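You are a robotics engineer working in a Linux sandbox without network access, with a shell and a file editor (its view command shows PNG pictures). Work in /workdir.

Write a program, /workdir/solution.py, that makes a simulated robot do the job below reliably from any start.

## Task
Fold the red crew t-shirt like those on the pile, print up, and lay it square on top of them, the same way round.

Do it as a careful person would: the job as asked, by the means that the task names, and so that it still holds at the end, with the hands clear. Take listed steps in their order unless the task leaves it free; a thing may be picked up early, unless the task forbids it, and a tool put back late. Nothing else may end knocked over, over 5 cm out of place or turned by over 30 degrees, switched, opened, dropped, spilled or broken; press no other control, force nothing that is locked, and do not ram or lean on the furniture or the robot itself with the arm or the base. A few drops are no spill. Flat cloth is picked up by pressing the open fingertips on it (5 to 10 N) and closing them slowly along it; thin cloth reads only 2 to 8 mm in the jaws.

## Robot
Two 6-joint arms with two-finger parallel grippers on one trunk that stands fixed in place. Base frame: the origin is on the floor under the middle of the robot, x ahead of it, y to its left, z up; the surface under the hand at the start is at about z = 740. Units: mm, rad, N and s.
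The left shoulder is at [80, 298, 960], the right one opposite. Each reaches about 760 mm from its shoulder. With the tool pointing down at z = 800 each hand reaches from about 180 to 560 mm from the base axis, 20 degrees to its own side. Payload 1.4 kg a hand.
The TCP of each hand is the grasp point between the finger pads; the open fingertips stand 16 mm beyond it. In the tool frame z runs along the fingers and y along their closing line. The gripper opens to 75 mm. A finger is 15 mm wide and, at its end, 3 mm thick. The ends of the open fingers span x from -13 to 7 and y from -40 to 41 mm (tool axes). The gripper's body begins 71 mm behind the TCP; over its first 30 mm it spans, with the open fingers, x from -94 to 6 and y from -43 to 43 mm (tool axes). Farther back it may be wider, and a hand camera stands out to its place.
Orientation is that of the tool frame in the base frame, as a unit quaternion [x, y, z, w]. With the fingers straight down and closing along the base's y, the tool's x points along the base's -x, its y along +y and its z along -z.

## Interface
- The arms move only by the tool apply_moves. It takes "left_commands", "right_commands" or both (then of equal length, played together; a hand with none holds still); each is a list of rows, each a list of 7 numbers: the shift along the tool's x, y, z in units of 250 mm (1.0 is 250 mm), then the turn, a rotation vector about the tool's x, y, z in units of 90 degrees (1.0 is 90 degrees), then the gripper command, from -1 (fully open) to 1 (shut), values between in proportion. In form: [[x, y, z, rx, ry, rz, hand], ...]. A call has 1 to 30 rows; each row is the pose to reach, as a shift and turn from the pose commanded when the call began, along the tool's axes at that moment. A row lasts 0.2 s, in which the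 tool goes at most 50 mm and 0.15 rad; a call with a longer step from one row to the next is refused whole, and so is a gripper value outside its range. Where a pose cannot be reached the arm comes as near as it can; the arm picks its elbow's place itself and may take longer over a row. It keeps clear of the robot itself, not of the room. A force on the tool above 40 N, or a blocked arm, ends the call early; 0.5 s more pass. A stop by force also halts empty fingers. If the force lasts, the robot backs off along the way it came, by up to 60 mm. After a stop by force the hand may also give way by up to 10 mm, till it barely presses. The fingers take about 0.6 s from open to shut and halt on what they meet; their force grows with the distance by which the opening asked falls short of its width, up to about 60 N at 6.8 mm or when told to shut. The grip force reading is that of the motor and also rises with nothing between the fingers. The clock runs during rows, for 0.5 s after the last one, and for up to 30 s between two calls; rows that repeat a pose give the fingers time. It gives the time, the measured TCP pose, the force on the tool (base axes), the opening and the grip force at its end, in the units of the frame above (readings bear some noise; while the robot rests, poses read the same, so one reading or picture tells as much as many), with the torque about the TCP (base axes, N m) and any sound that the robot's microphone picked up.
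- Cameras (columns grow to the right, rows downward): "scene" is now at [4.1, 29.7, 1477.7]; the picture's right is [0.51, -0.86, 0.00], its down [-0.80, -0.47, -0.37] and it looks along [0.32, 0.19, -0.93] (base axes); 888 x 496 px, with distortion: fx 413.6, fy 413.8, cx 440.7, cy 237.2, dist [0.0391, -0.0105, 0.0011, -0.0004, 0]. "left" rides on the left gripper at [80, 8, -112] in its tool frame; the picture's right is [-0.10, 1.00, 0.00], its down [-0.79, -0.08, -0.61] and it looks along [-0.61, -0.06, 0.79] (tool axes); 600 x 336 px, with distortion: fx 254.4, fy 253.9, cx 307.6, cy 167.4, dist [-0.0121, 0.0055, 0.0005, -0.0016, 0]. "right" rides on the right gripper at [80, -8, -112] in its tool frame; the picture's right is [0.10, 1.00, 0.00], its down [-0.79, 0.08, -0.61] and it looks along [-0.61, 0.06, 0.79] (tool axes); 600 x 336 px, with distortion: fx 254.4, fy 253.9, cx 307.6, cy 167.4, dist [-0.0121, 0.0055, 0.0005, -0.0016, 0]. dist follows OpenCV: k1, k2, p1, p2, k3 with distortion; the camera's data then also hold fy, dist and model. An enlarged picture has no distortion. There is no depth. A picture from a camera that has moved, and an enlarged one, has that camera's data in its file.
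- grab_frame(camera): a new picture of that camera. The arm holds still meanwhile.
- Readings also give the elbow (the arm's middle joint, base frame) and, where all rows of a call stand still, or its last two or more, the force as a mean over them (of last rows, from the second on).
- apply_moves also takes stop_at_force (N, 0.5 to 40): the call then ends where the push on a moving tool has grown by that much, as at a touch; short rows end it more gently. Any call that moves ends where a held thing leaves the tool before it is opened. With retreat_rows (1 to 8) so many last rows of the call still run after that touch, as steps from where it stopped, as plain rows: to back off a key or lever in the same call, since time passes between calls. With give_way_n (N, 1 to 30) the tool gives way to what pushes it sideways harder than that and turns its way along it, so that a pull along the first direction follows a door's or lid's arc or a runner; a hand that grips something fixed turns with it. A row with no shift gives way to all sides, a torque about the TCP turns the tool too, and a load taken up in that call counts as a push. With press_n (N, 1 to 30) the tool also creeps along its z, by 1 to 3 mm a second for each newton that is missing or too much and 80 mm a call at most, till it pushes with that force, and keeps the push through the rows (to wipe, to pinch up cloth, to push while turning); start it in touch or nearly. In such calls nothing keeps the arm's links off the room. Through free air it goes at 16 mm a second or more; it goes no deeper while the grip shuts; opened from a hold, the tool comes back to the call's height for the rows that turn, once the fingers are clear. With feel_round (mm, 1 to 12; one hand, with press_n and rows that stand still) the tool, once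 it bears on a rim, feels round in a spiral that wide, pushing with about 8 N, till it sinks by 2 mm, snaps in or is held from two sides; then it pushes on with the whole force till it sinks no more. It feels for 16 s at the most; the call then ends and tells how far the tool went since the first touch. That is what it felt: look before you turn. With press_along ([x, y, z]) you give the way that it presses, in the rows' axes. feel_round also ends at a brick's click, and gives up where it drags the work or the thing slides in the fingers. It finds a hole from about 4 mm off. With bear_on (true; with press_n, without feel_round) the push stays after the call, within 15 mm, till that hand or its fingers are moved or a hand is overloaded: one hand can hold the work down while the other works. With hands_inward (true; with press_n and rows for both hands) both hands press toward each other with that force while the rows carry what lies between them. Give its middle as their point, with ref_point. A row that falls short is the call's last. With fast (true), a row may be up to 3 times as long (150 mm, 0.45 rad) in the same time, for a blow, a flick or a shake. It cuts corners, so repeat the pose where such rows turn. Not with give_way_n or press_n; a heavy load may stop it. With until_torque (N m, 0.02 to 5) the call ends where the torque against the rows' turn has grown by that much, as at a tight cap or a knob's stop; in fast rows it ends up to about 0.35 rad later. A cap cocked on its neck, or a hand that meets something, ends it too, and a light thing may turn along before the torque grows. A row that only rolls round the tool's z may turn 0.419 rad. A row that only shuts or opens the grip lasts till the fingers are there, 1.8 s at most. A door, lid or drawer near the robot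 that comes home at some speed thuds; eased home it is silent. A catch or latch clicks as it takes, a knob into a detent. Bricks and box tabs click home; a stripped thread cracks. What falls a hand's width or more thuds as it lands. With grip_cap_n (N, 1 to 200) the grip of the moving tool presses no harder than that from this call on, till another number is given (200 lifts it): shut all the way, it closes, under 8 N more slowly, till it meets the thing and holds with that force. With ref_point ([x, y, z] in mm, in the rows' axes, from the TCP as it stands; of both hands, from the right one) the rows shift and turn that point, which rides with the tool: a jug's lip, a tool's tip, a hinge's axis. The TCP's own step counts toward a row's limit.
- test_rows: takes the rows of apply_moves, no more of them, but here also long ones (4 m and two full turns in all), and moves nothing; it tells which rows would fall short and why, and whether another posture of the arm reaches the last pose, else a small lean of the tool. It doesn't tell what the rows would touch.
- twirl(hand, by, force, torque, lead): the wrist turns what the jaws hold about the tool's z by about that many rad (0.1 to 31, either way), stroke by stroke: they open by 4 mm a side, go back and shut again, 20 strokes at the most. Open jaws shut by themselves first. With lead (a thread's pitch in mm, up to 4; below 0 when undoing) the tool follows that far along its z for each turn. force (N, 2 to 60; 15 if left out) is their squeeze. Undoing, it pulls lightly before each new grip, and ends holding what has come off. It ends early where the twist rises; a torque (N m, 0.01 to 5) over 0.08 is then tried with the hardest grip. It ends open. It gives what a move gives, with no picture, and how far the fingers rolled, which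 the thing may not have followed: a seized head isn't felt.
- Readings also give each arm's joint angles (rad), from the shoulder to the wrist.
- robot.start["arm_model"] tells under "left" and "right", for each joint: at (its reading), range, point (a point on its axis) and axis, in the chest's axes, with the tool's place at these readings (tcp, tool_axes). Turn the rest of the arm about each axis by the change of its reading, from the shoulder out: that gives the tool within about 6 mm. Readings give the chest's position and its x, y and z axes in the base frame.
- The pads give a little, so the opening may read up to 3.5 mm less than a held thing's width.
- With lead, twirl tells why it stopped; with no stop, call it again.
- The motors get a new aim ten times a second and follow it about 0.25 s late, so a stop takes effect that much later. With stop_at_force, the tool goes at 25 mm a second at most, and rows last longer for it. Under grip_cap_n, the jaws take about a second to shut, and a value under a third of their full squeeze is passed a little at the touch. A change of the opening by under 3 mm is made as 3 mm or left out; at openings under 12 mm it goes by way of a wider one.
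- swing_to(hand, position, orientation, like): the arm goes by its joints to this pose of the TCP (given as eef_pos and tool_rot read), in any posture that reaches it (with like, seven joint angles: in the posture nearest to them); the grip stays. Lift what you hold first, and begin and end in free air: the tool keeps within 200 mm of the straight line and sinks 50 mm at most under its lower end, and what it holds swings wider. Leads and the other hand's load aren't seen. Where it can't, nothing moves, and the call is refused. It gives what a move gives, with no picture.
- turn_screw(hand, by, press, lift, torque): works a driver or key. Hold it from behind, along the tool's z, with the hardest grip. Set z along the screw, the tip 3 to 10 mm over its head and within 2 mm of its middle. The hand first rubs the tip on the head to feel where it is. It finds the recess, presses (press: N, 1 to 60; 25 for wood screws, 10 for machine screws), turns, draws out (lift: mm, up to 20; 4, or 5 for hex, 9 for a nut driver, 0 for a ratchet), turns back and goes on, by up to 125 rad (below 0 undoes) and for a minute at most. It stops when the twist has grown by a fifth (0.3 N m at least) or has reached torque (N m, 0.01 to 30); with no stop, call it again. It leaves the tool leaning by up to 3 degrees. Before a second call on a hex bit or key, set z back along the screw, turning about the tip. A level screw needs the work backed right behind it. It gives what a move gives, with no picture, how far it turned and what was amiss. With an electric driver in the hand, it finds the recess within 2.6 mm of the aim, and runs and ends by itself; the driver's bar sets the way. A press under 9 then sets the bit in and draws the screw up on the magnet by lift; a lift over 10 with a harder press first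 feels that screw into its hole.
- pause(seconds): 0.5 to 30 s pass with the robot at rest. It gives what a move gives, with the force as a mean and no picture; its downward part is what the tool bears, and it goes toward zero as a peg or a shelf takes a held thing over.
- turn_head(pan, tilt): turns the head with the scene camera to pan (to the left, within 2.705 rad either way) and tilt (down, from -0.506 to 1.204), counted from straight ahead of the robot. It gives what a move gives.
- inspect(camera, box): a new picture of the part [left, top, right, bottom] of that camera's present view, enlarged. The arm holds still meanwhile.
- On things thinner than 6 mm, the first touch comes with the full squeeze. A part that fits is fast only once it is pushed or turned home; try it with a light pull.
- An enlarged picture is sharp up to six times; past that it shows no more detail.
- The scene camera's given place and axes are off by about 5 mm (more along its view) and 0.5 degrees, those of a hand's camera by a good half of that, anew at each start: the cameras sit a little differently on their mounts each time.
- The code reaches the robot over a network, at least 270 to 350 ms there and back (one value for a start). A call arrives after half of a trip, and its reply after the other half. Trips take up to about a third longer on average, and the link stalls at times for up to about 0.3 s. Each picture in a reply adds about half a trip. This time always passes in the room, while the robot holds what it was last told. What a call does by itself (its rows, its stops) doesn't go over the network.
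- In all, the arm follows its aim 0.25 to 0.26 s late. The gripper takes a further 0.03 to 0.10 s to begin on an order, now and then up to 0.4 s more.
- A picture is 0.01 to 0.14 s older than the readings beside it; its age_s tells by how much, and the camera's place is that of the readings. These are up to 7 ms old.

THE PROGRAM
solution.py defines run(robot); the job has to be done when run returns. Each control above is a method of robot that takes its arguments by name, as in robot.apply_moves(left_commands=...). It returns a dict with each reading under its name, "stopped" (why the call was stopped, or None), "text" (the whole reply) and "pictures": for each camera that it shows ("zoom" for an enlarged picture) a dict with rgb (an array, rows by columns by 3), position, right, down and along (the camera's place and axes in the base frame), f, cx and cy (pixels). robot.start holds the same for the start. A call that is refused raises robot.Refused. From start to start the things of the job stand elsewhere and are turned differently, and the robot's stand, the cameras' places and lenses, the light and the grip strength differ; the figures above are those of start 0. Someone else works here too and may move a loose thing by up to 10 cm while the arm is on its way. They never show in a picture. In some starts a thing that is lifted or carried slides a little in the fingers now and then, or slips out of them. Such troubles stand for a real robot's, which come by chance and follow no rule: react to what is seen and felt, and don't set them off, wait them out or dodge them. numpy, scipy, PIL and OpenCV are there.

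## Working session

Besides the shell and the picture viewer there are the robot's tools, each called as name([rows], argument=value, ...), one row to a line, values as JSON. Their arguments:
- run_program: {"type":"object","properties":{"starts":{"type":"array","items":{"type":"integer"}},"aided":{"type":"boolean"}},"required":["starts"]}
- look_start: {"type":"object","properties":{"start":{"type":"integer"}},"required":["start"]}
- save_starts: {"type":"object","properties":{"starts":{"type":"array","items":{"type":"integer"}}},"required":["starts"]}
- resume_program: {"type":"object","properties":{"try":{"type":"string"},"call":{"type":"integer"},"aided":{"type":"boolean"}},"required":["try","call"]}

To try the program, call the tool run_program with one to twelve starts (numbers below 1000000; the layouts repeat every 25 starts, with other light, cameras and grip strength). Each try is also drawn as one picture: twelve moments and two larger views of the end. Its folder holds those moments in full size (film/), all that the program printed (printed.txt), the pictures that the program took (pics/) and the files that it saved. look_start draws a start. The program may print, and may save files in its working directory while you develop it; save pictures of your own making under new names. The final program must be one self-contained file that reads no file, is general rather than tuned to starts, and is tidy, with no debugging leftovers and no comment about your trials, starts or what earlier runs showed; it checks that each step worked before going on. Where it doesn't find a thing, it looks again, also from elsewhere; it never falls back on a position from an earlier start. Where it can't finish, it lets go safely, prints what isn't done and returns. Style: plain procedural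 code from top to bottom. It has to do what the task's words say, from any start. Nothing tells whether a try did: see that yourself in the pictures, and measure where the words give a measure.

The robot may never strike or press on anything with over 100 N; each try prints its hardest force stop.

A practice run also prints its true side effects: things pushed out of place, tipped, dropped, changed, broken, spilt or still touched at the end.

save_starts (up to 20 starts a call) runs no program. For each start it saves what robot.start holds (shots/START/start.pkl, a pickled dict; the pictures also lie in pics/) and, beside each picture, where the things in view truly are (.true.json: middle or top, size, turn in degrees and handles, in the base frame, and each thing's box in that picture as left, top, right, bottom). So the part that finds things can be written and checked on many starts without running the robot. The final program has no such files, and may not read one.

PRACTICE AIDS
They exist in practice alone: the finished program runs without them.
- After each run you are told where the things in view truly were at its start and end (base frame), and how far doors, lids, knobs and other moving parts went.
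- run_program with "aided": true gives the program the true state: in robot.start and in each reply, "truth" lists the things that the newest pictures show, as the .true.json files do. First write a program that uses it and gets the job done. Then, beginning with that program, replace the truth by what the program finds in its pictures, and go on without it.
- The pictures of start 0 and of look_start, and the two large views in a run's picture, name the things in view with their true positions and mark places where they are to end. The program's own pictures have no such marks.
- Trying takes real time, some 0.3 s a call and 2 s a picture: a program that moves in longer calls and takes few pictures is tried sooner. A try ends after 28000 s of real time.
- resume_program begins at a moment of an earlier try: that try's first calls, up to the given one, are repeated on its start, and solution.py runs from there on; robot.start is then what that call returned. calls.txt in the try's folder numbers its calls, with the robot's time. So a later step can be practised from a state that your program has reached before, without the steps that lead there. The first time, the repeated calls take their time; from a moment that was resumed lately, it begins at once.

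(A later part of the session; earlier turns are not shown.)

View /tmp/a.png

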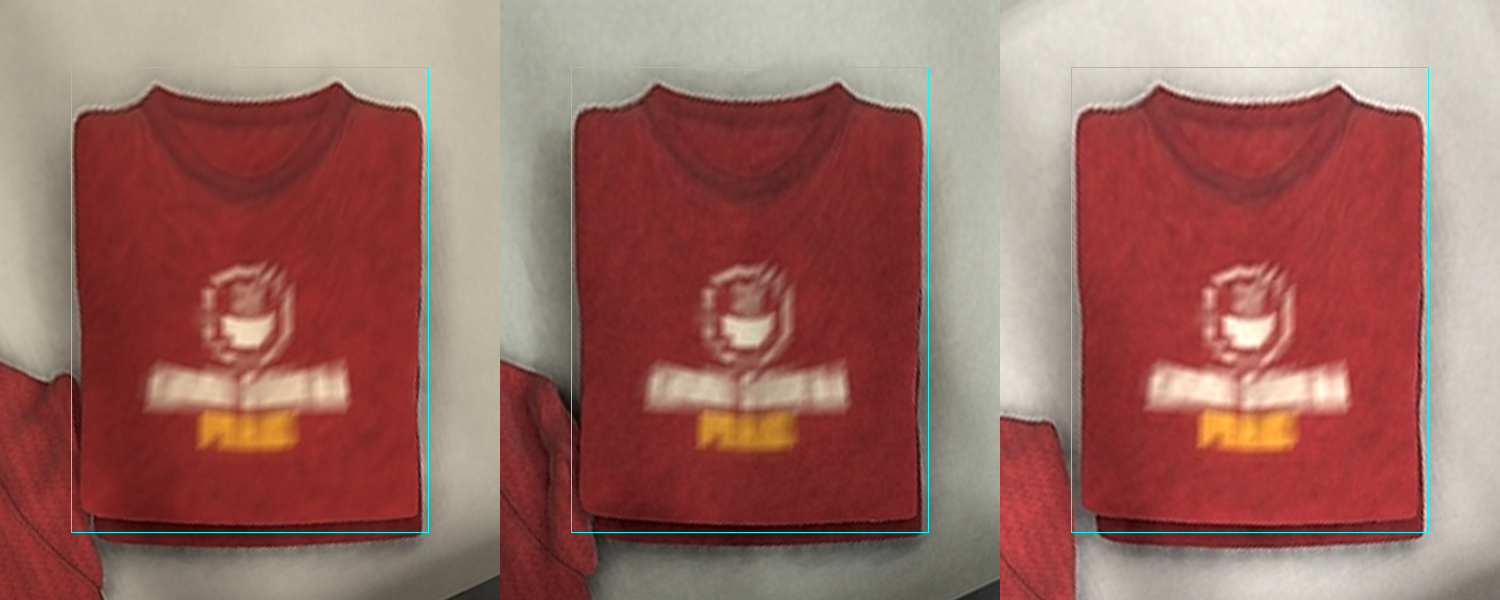

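View /tmp/b.png

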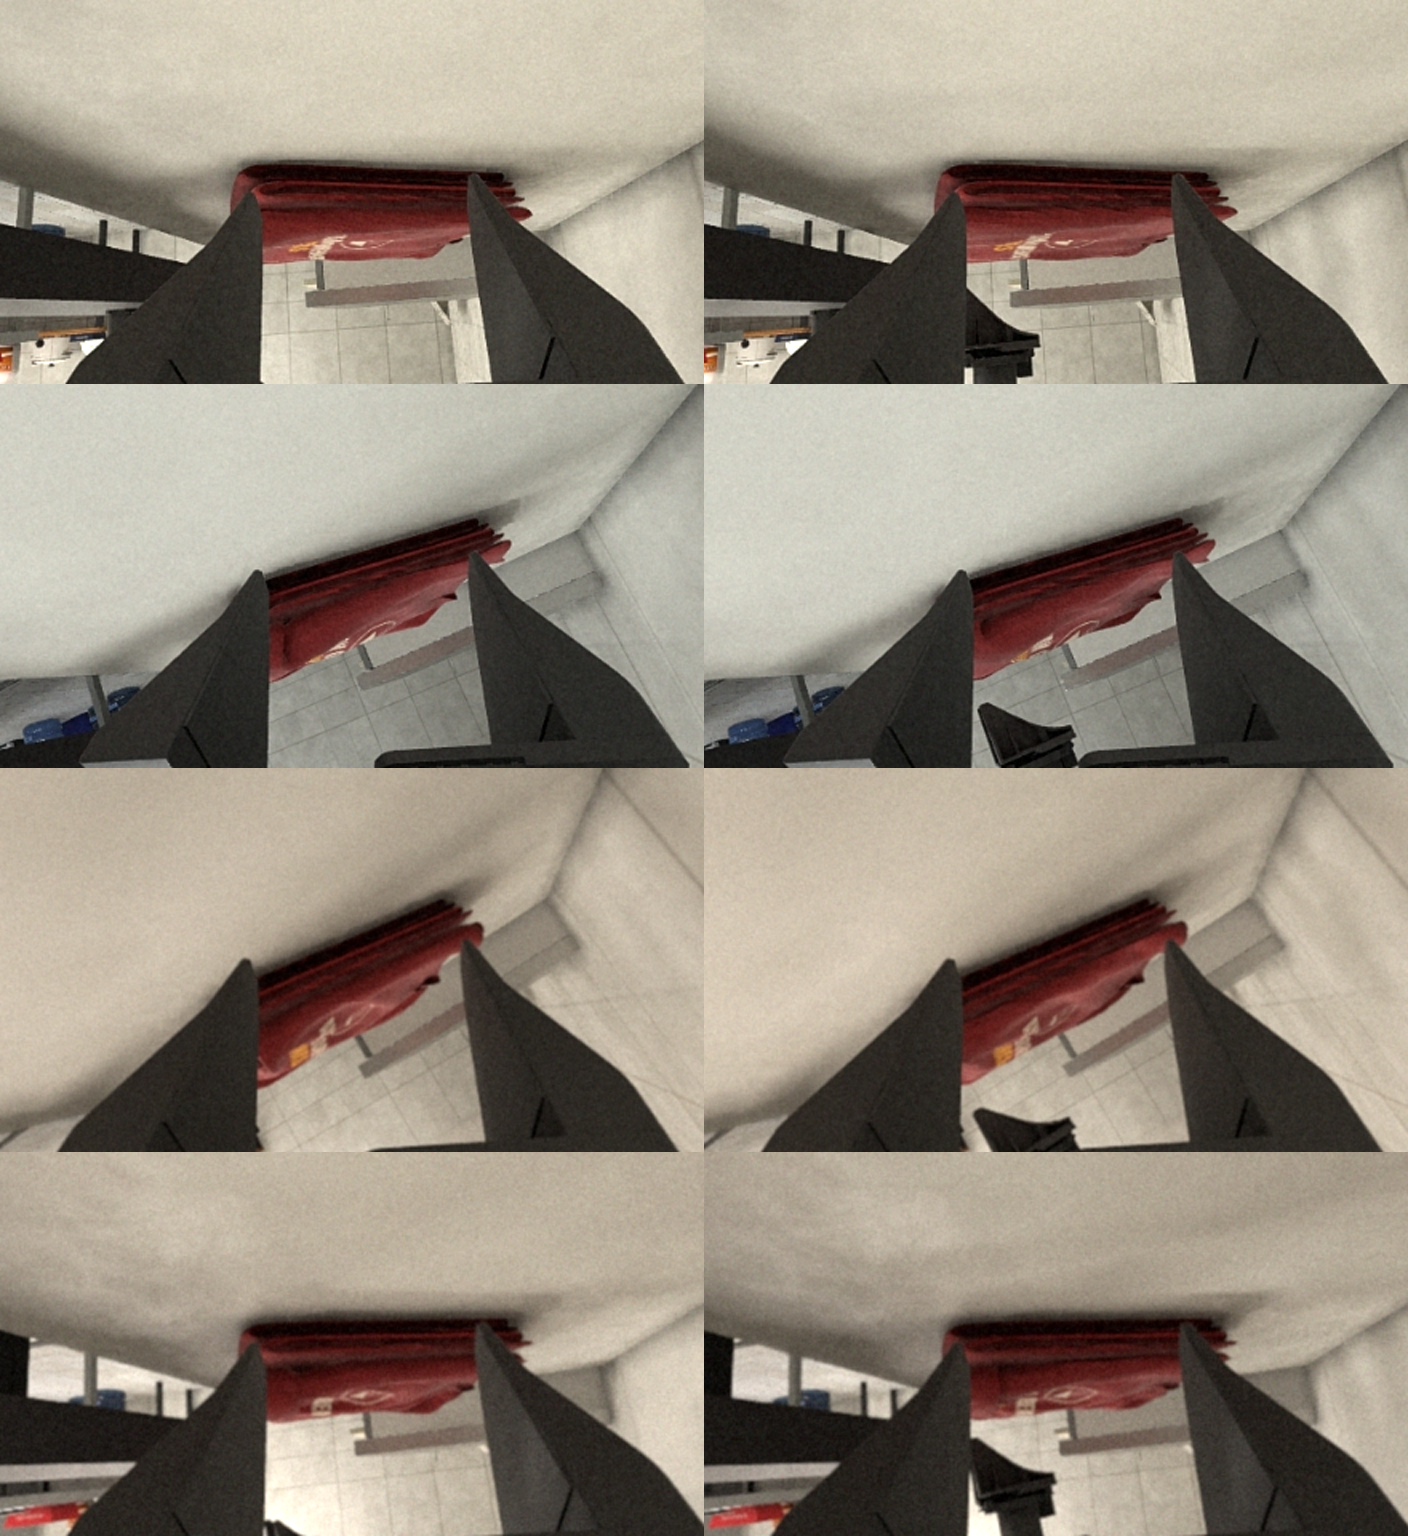

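```bash
cd /workdir; cat dev/mk.sh; wc -l dev/main.py dev/dbg.py dev/var.py; sed -n 1,330p dev/main.py
```

```text
#!/bin/bash
cd /workdir; cat dev/main.py dev/dbg.py dev/var.py > solution.py; python3 -m py_compile solution.py && date
  741 dev/main.py
   23 dev/dbg.py
   30 dev/var.py
  794 total
"""Folds the loose t-shirt and lays it on the pile.

1. The shirt is lifted by its side seams and drawn out flat on the table, print up.
2. It is lifted at the waist and laid down again, which folds the hem half under.
3. The pile, which only the right arm reaches, is slid to where both arms do.
4. The shirt is lifted along its right fold line and draped on the pile, which folds both sides under.
5. The pile is slid back to its place.

Lengths are in mm and angles in degrees, in the base frame. A "place" is a pair of a point and a direction to the collar.
"""
from collections import namedtuple

import cv2
import numpy as np
from scipy import ndimage, optimize, stats
from scipy.spatial.transform import Rotation as Rot, Slerp

HANDS = ("left", "right")
SIDE = {"left": 1.0, "right": -1.0}
DOWN = np.diag([-1.0, 1.0, -1.0])
TIP = np.array([-3.0, 0.0, 16.0])
BOARD = np.array([[160.0, 411.5, 890.0], [160.0, -411.5, 890.0]])  # front corners of the board that carries the arms

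TABLE = 740.0
PILE_TOP = 779.0
PILE_HALF_LENGTH = 186.0
PILE_HALF_WIDTH = 143.0
PILE_MIDDLE = 14.5  # this and the next three are counted from the round emblem of the print
WAIST_FOLD = 173.0
SIDE_FOLD = 135.0
SHOULDER = 167.0

CELL = 2.0
GRID = np.stack(np.meshgrid(np.arange(960.0, 100.0, -CELL), np.arange(820.0, -820.0, -CELL), indexing="ij"), -1)

# A pinch: where, the shift for each new attempt, the fingers' yaw, opening and sway, and how thick the cloth must read in them.
Spot = namedtuple("Spot", "point shift yaw opening sway thickness", defaults=(0.0, 0.7))

now = {}   # the newest readings
aim = {}   # hand -> commanded position and axes
grip = {}  # hand -> commanded opening
seen = {}  # what the last look showed


class Failed(Exception):
    pass


# ---------------------------------------------------------------- geometry

def unit(v):
    return np.asarray(v, float) / max(np.linalg.norm(v), 1e-9)


def at(xy, z):
    return np.array([xy[0], xy[1], z], float)


def left_of(v):
    return np.array([-v[1], v[0]])


def angle_of(v):
    return float(np.degrees(np.arctan2(v[1], v[0])))


def heading(degrees):
    return np.array([np.cos(np.radians(degrees)), np.sin(np.radians(degrees))])


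def turned(v, degrees):
    return heading(degrees) @ [v, left_of(v)]


def wrap(degrees):
    return (degrees + 180.0) % 360.0 - 180.0


def point_of(place, along, leftwards):
    return place[0] + along * place[1] + leftwards * left_of(place[1])


def relative(place, points):
    return (points - place[0]) @ place[1], (points - place[0]) @ left_of(place[1])


def pile_corners(pile, margin=0.0):
    return np.array([point_of(pile, a * (PILE_HALF_LENGTH + margin), b * (PILE_HALF_WIDTH + margin)) for a in (-1, 1) for b in (-1, 1)])


def from_shoulder(hand, p):
    return np.array([p[0] - 60.0, p[1] - 300.0 * SIDE[hand]])


def joints(hand, p, R):
    """The arm's joint angles for a tool pose, and its least room (rad or dm) to joint limits, the board and the table."""
    w = p - 166.2 * R[:, 2] - 44.0 * R[:, 0] - [60.0, 300.0 * SIDE[hand], 960.0]
    out = unit([w[0], w[1], 0.0])
    across = np.array([-out[1], out[0], 0.0])
    pitch = np.arctan2(-R[2, 2], R[:, 2] @ out)
    r, h = w @ out - 74.0 * np.cos(pitch) - 20.0, w[2] + 74.0 * np.sin(pitch)
    d = np.hypot(r, h)
    if d > 513.0:
        return None, (513.0 - d) / 100.0
    elbow = np.arccos(np.clip((264.0 ** 2 + 252.2 ** 2 - d * d) / (2 * 264.0 * 252.2), -1, 1))
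    q2 = np.arctan2(r, h) - np.arccos(np.clip((264.0 ** 2 + d * d - 252.2 ** 2) / (2 * 264.0 * d), -1, 1))
    q4 = pitch - (q2 - elbow + np.pi / 2) - 0.240
    q5 = np.arcsin(np.clip(R[:, 2] @ across, -1, 1))
    x0 = -np.sin(pitch) * out - [0, 0, np.cos(pitch)]
    q6 = np.arctan2(np.cross(x0, R[:, 0]) @ R[:, 2], x0 @ R[:, 0])
    q = np.array([np.arctan2(out[1], out[0]), q2, elbow + 0.0975, q4, q5, q6])
    room = min(2.059 - q2, q2 + 1.536, (513.0 - d) / 100.0, q[2] - 0.3, 1.536 - abs(q4), 1.536 - abs(q5), 2.059 - abs(q6),
               (w[:2] @ unit(from_shoulder(hand, p)) - 45.0) / 100.0)
    for offset, radius in (((80, 0, -112), 26), ((-44, 0, -135), 36), ((0, 45, -90), 10), ((0, -45, -90), 10)):
        x, y, z = p + R @ offset
        room = min(room, (min(max(x - 160, abs(y) - 420, z - 900), z - TABLE) - radius) / 100.0)
    return q, room


def tool(hand, p, yaw, tilt, lean, sway=0.0):
    """Tool axes for fingers turned by yaw, tilted about their closing line, swayed along it and leaning away from the shoulder."""
    bearing = angle_of(from_shoulder(hand, p))
    turn = np.clip(yaw - bearing, -112.0, 112.0)
    return (Rot.from_euler("ZYZ", [bearing, -lean, turn], degrees=True) * Rot.from_euler("YX", [-tilt, sway], degrees=True)).as_matrix() @ DOWN


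def pose(hand, p, yaw, tilt=0.0, sway=0.0):
    """The most upright tool axes with which the fingertips reach p."""
    options = []
    for lean in sorted(range(-30, 150, 2), key=abs):
        R = tool(hand, p, yaw, tilt, lean, sway)
        options.append((joints(hand, p - R @ TIP, R)[1], R))
        if options[-1][0] > 0.07:
            break
    return max(options, key=lambda option: option[0])[1]


def pinch_pose(hand, xy, yaw, sway):
    """Tool axes and yaw for a pinch at xy, as near to the given yaw as the arm's reach allows."""
    bearing = angle_of(from_shoulder(hand, xy))
    options = []
    for change in range(0, 121, 6):
        other = yaw + np.clip(bearing - yaw, -change, change)
        options += [(change + 0.6 * abs(tilt), other, tilt, 0) for tilt in range(-26, 43, 2)]
        options += [(change + 2.0 * abs(lean), other, 0, lean) for lean in range(-4, 9, 2)]
    for _, other, tilt, lean in sorted(options):
        R = tool(hand, xy, other, tilt, lean, sway)
        p = at(xy, TABLE + 5) - R @ TIP
        if joints(hand, p, R)[1] > 0.05 and joints(hand, p + [0, 0, 58], R)[1] > 0.02:
            return R, other
    raise Failed("a place to pinch is out of reach")


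def pressed(hand, p, R, force):
    """The pose to command so that the soft joints press the fingertips down at (p, R) with that force."""
    q = joints(hand, p, R)[0]
    out = at(heading(np.degrees(q[0])), 0.0)
    shoulder = np.array([60.0, 300.0 * SIDE[hand], 960.0]) + 20.0 * out
    elbow = shoulder + 264.0 * (np.sin(q[1]) * out + [0.0, 0.0, np.cos(q[1])])
    tip = p + R @ TIP
    for pivot, stiffness in ((p - 166.0 * R[:, 2], 25e3), (elbow, 90e3), (shoulder, 90e3)):
        turn = Rot.from_rotvec(np.cross(tip - pivot, [0.0, 0.0, -force]) / stiffness).as_matrix()
        p, R = pivot + turn @ (p - pivot), turn @ R
    return p - [0.0, 0.0, force / 2], R


# ---------------------------------------------------------------- seeing

def project(picture, points):
    d = points - picture["position"]
    depth = np.maximum(d @ picture["along"], 1.0)
    x, y = d @ picture["right"] / depth, d @ picture["down"] / depth
    if "dist" in picture:
        k1, k2, p1, p2, k3 = picture["dist"]
        r2 = np.minimum(x * x + y * y, 3.0)
        gain = 1 + k1 * r2 + k2 * r2 ** 2 + k3 * r2 ** 3
        x, y = x * gain + 2 * p1 * x * y + p2 * (r2 + 2 * x * x), y * gain + p1 * (r2 + 2 * y * y) + 2 * p2 * x * y
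    return np.stack([picture["cx"] + picture["f"] * x, picture["cy"] + picture.get("fy", picture["f"]) * y], -1)


def from_above(picture, z, grid=GRID):
    """The picture's colours at the grid's points on the level z."""
    pixels = project(picture, np.dstack([grid, np.full(grid.shape[:2], z)])).astype(np.float32)
    return cv2.remap(picture["rgb"].astype(np.float32), pixels[..., 0], pixels[..., 1], cv2.INTER_LINEAR)


def corrected(picture, error):
    turn = Rot.from_rotvec(error[3:])
    return dict(picture, position=picture["position"] + error[:3], **{axis: turn.apply(picture[axis]) for axis in ("right", "down", "along")})


def brightening(picture, xs, ys, axis):
    grey = np.log(from_above(picture, BOARD[0, 2], np.dstack(np.meshgrid(xs, ys, indexing="ij"))).mean(2) + 8.0)
    return ndimage.gaussian_filter1d(ndimage.uniform_filter1d(grey, 3, axis=1 - axis), 2, axis=axis, order=1)


def camera_error(picture):
    """Shift and turn that set the head camera right, from where it sees the front corners of the robot's own dark board."""
    near, ys = np.arange(-28.0, 28.0, 0.5), np.arange(-380.0, 381.0, 10.0)
    rise = brightening(picture, BOARD[0, 0] + near, ys, 0)
    peaks = (rise > 0.4 * rise.max(0)) & (rise >= ndimage.maximum_filter1d(rise, 9, axis=0))
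    edge = BOARD[0, 0] + near[np.argmax(peaks, axis=0)]
    slope = stats.theilslopes(edge, ys)[0]
    corners = BOARD.copy()
    for corner in corners:
        corner[0] = np.median(edge - slope * ys) + slope * corner[1]
        outwards = corner[1] + np.sign(corner[1]) * near
        corner[1] = outwards[np.argmax(brightening(picture, corner[0] - np.arange(4.0, 20.0, 2.0), outwards, 1).mean(0))]
    pixels = project(picture, corners)
    usual = np.array([4.0, 4.0, 6.0, 0.007, 0.007, 0.007])
    fit = optimize.least_squares(lambda v: [*(project(corrected(picture, v * usual), BOARD) - pixels).ravel() / 0.4, *v], np.zeros(6))
    say('camera', corners.ravel(), fit.x, fit.cost)
    return fit.x * usual if fit.cost < 12 else np.zeros(6)


def aim_head(robot, pan, tilt):
    robot.turn_head(pan=pan, tilt=tilt)
    picture = robot.grab_frame(camera="scene")["pictures"]["scene"]
    pixels = project(picture, np.array([[x, y, TABLE] for x in (150.0, 900.0) for y in (-800.0, 780.0)]))
    size = picture["rgb"].shape[1::-1]
    box = [int(v) for v in (*np.clip(pixels.min(0), 0, size), *np.clip(pixels.max(0), 0, size))]
    seen.update(head=(pan, tilt), error=camera_error(picture), box=box)


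def photo(robot):
    """An enlarged head picture of the table."""
    reply = robot.inspect(camera="scene", box=seen["box"])
    log_truth(reply)
    return corrected(reply["pictures"]["zoom"], seen["error"])


def morph(mask, operation, radius):
    size = 2 * int(round(radius / CELL)) + 1
    return cv2.morphologyEx(mask.astype(np.uint8), operation, cv2.getStructuringElement(cv2.MORPH_ELLIPSE, (size, size))) > 0


def area(mask):
    return mask.sum() * CELL ** 2


def blobs(mask, least_area):
    labels, count = ndimage.label(mask)
    return sorted((m for m in (labels == i + 1 for i in range(count)) if area(m) >= least_area), key=area, reverse=True)


def run_length(mask, start, way):
    """How far the mask reaches from start in the given direction."""
    points = start + np.arange(0.0, 900.0)[None, :, None] * way + np.arange(-8, 9, 4)[:, None, None] * left_of(way)
    covered = ndimage.map_coordinates(mask.astype(np.uint8), np.moveaxis((GRID[0, 0] - points) / CELL, -1, 0), order=0)
    return float(np.median(np.argmin(covered, axis=1)))


def colours(view):
    """Masks of the cloth and of the white and the yellow of its print."""
    r, g, b = np.moveaxis(cv2.GaussianBlur(view, (0, 0), 0.7) + 4.0, -1, 0)
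    red = (r > 1.45 * g) & (r > 1.3 * b)
    cloth = morph(ndimage.binary_fill_holes(morph(red, cv2.MORPH_CLOSE, 4)), cv2.MORPH_OPEN, 4)
    if not cloth.any():
        return cloth, cloth, cloth
    ink = morph(cloth, cv2.MORPH_ERODE, 6) & (g > 0.58 * r) & (g > 1.9 * np.median(g[cloth]))
    return cloth, ink & (b > 0.68 * g), ink & (b < 0.58 * g)


def prints(white, yellow):
    """The place of each print's round emblem, which stands above a white and a yellow line of text."""
    found = []
    for word in blobs(morph(yellow, cv2.MORPH_CLOSE, 8), 500):
        foot = GRID[word].mean(0)
        ink = GRID[white] - foot
        ink = ink[np.linalg.norm(ink, axis=1) < 145]
        if len(ink) < 200:
            continue
        turns = angle_of(ink.mean(0)) + np.arange(-25, 25.1, 0.5)
        lines = np.array([np.histogram(ink @ heading(t), 300, (-150, 150))[0] for t in turns], float)
        sharpness = np.square(ndimage.gaussian_filter1d(lines, 2)).sum(1)
        up = heading(turns[np.argmax(ndimage.gaussian_filter1d(sharpness, 3))])
        emblem = ink[ink @ up > 52]
        across = np.mean(np.percentile(emblem @ left_of(up), [3, 97])) if len(emblem) > 60 else 0.0
        found.append((point_of((foot, up), 90.0, across), up))
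    return found


def find_pile(picture):
    """The place of the pile's middle: it has the print with a straight edge at half the pile's width to its right."""
    cloth, white, yellow = colours(from_above(picture, PILE_TOP))
    pile, least = None, 45.0
    for emblem, up in prints(white, yellow):
        heights = np.arange(-110.0, 111.0, 10.0)
        edge = np.array([run_length(cloth, emblem + h * up, -left_of(up)) for h in heights])
        slope, width = np.polyfit(heights, edge, 1)
        misfit = abs(width - PILE_HALF_WIDTH) + 3 * np.std(edge - slope * heights) + 100 * abs(slope)
        if misfit < least:
            pile, least = (emblem + PILE_MIDDLE * up, up), misfit
    say('pile', pile and (pile[0], angle_of(pile[1])), least)
    return pile


def covered_by(picture, pile):
    """Mask of the part of the table that the pile hides."""
    eye, corners = picture["position"], pile_corners(pile, 7.0)
    behind = eye[:2] + (corners - eye[:2]) * (eye[2] - TABLE) / (eye[2] - PILE_TOP)
    cells = np.round((GRID[0, 0] - np.vstack([corners, behind])) / CELL).astype(np.int32)[:, ::-1]
    return cv2.fillConvexPoly(np.zeros(GRID.shape[:2], np.uint8), cv2.convexHull(cells), 1) > 0


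def look(robot):
    """Notes the pile, the loose shirt's outline and its print in `seen`, turning the head if one of them does not show."""
    park(robot)
    found = False
    for head in ((0.0, 1.0), (0.2, 1.06), (-0.2, 1.06), (0.0, 1.0)):
        if seen.get("head") != head:
            aim_head(robot, *head)
        picture = photo(robot)
        pile = find_pile(picture) or seen.get("pile")
        if pile is None:
            continue
        view = from_above(picture, TABLE + 4)
        cloth, white, yellow = colours(view)
        loose = cloth & ~covered_by(picture, pile)
        pieces = blobs(morph(loose, cv2.MORPH_OPEN, 12), 15000)
        found = bool(pieces)
        if found:
            shirt = morph(pieces[0], cv2.MORPH_DILATE, 12) & loose
            marks = prints(white & shirt, yellow & shirt)
            seen.update(pile=pile, cloth=cloth, shirt=shirt, mark=marks[0] if marks else None, red=view[..., 0], ink=white | yellow)
            if marks:
                break
    if not found:
        raise Failed("the shirt or the pile is not in view")
```

```bash
cd /workdir; cat dev/dbg.py dev/var.py; cat dev/brief.sh; ls; ls dev
```

```text
import time
T0 = time.time()
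P = {'close': (0.0,), 'span': 640}
def say(*a):
    with np.printoptions(precision=2, suppress=True):
        open('log.txt', 'a').write(' '.join(str(x) for x in a).replace('array', '').replace('np.float64', '') + '\n')
def log(tag):
    f = lambda v: '(' + ','.join(f'{x:.0f}' for x in v) + ')'
    say(f"[{now['time_s']:.0f}s/{time.time()-T0:.0f}] {tag}", *[f"| {h[0]} {f(now[h+'_eef_pos'])} e{f(measured(h)[0]-aim[h][0])} F{f(now[h+'_force'])} w{now[h+'_gripper_width']} g{now[h+'_gripper_force']:.0f}" for h in HANDS])
def log_extra(reply):
    extra = [k for k in reply if not k.startswith(('left_', 'right_', 'chest', 'head', 'time_s', 'text', 'stopped', 'pictures', 'truth', 'stops so')) and 'joints allow' not in k]
    if extra or reply['stopped']: say('   EXTRA', reply['stopped'], {k: reply[k] for k in extra})
def log_truth(reply):
    for t in reply.get('truth') or []:
        if t['name'].startswith('red') or 'gyr' in P: say('   truth', str({k: v for k, v in t.items() if k not in ('name', 'box', 'size', 'tilt', 'foot_top_z', 'lies_open')}).replace('.0', '').replace("'", ''))
def snap(robot, camera='scene'):
    r = robot.grab_frame(camera=camera)
    if camera == 'scene': log_truth(r)
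STARTS = {(413.6, 440.7): 0, (397.1, 440.7): 1, (422.4, 440.7): 2, (358.2, 440.7): 3, (330.2, 440.7): 4, (321.9, 440.7): 5, (404.6, 440.7): 6, (333.4, 440.7): 7, (387.4, 440.7): 8, (306.4, 440.7): 9, (415.1, 440.7): 10, (426.4, 440.7): 11, (345.8, 440.7): 12, (352.0, 440.7): 13, (361.8, 440.7): 14, (399.8, 440.7): 15, (346.4, 440.7): 16, (399.2, 440.7): 17, (395.2, 440.7): 18, (342.6, 440.7): 19, (334.2, 440.7): 25, (369.5, 440.7): 50, (335.3, 440.7): 75, (386.5, 440.7): 100, (367.2, 440.7): 125, (381.9, 440.7): 150, (315.9, 440.7): 175}
def which(robot):
    p = robot.start['pictures']['scene']
    return STARTS.get((round(p['f'], 1), round(p['cx'], 1)), -1)

VARIANTS = {s: dict(depth=(216, 222)[i % 2], sway=(7, 7, 11)[i % 3], a=(46, 54)[i // 6], stretch=(10, 13)[i // 2 % 2])
            for i, s in enumerate([1, 2, 3, 4, 5, 6, 8, 9, 10, 11, 14, 19])}
def variant(robot):
    P.clear(); P.update(VARIANTS.get(which(robot), VARIANTS[1]), gyr=1); say(P)
def side_view(robot):
    pile = seen['pile']
    p = point_of(pile, -150, 380)
    carry(robot, {'left': [(330, 420, 964, 0), (*p, 850, angle_of(pile[0] - p))]}, step=49, opening={'left': 75}, slant={'left': (42, 0)})
    snap(robot, 'left')
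def log_pats(robot):
    pile = seen['pile']
    try: check_fold(robot)
    except Failed as e: say('NOTE', e)
    side_view(robot)
    a = angle_of(pile[1])
    for places, yaw in (([(95, -122), (-20, -122), (-130, -122)], a + 90), ([(95, 118), (-20, 118), (-130, 118)], a + 90), ([(-155, 65), (-155, -60)], a)):
        way = []
        for s in places:
            way += [(*point_of(pile, *s), PILE_TOP + z, yaw) for z in (70, 30, 12, 10, 30, 70)]
        carry(robot, {'right': [(330, -480, 990, -20)] * int(tip_of('right')[1] < -500) + [(*way[0][:2], 890, yaw)]}, step=49, opening={'right': 55})
        rows = []
        for w in way:
            R = pose('right', np.array([*w[:2], PILE_TOP + 70]), w[3])
            rows.append((np.array(w[:3]) - R @ TIP, R, 55))
        send(robot, {'right': rows})
        log('patted')
        snap(robot)
    snap(robot, 'left')
    park(robot)
#!/bin/bash
# brief.sh RUN [starts]
r=$1; shift
for d in $(ls -d /workdir/runs/${r}_start* | sort -V); do s=${d##*start}; [ $# -gt 0 ] && [[ ! " $* " =~ " $s " ]] && continue
echo -n "$s: "; grep -E "closed|squeezed|AGAIN|EXTRA|released|Fail|Error|NOTE" $d/log.txt | sed -E 's/\[([0-9]+)s[^]]*\] (closed|squeezed) \| l [^F]*F\([^,]*,[^,]*,([^)]*)\) w([0-9.]+) g([0-9-]+) \| r [^F]*F\([^,]*,[^,]*,([^)]*)\) w([0-9.]+) g([0-9-]+)/\2@\1 \4(\3N,g\5) \7(\6N,g\8)/; s/closed//; s/.*released.*/|/' | cut -c1-150 | tr '\n' ' '; echo; done
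__pycache__
dev
pics
runs
shots
solution.py
start0
brief.sh
dbg.py
e1.py
e2.py
e3.py
e4.py
e5.py
e6.py
e7.py
fake.py
fin.py
lib.py
lib0.py
lib3.py
lib5.py
lib6.py
lib7.py
main.py
main11.py
mk.sh
mont.py
nth.py
sc.py
t4.py
t5.py
t6.py
t8.py
t_cal.py
t_kin.py
t_panel.py
t_vis.py
tops.py
tru.py
tv.py
var.py
```

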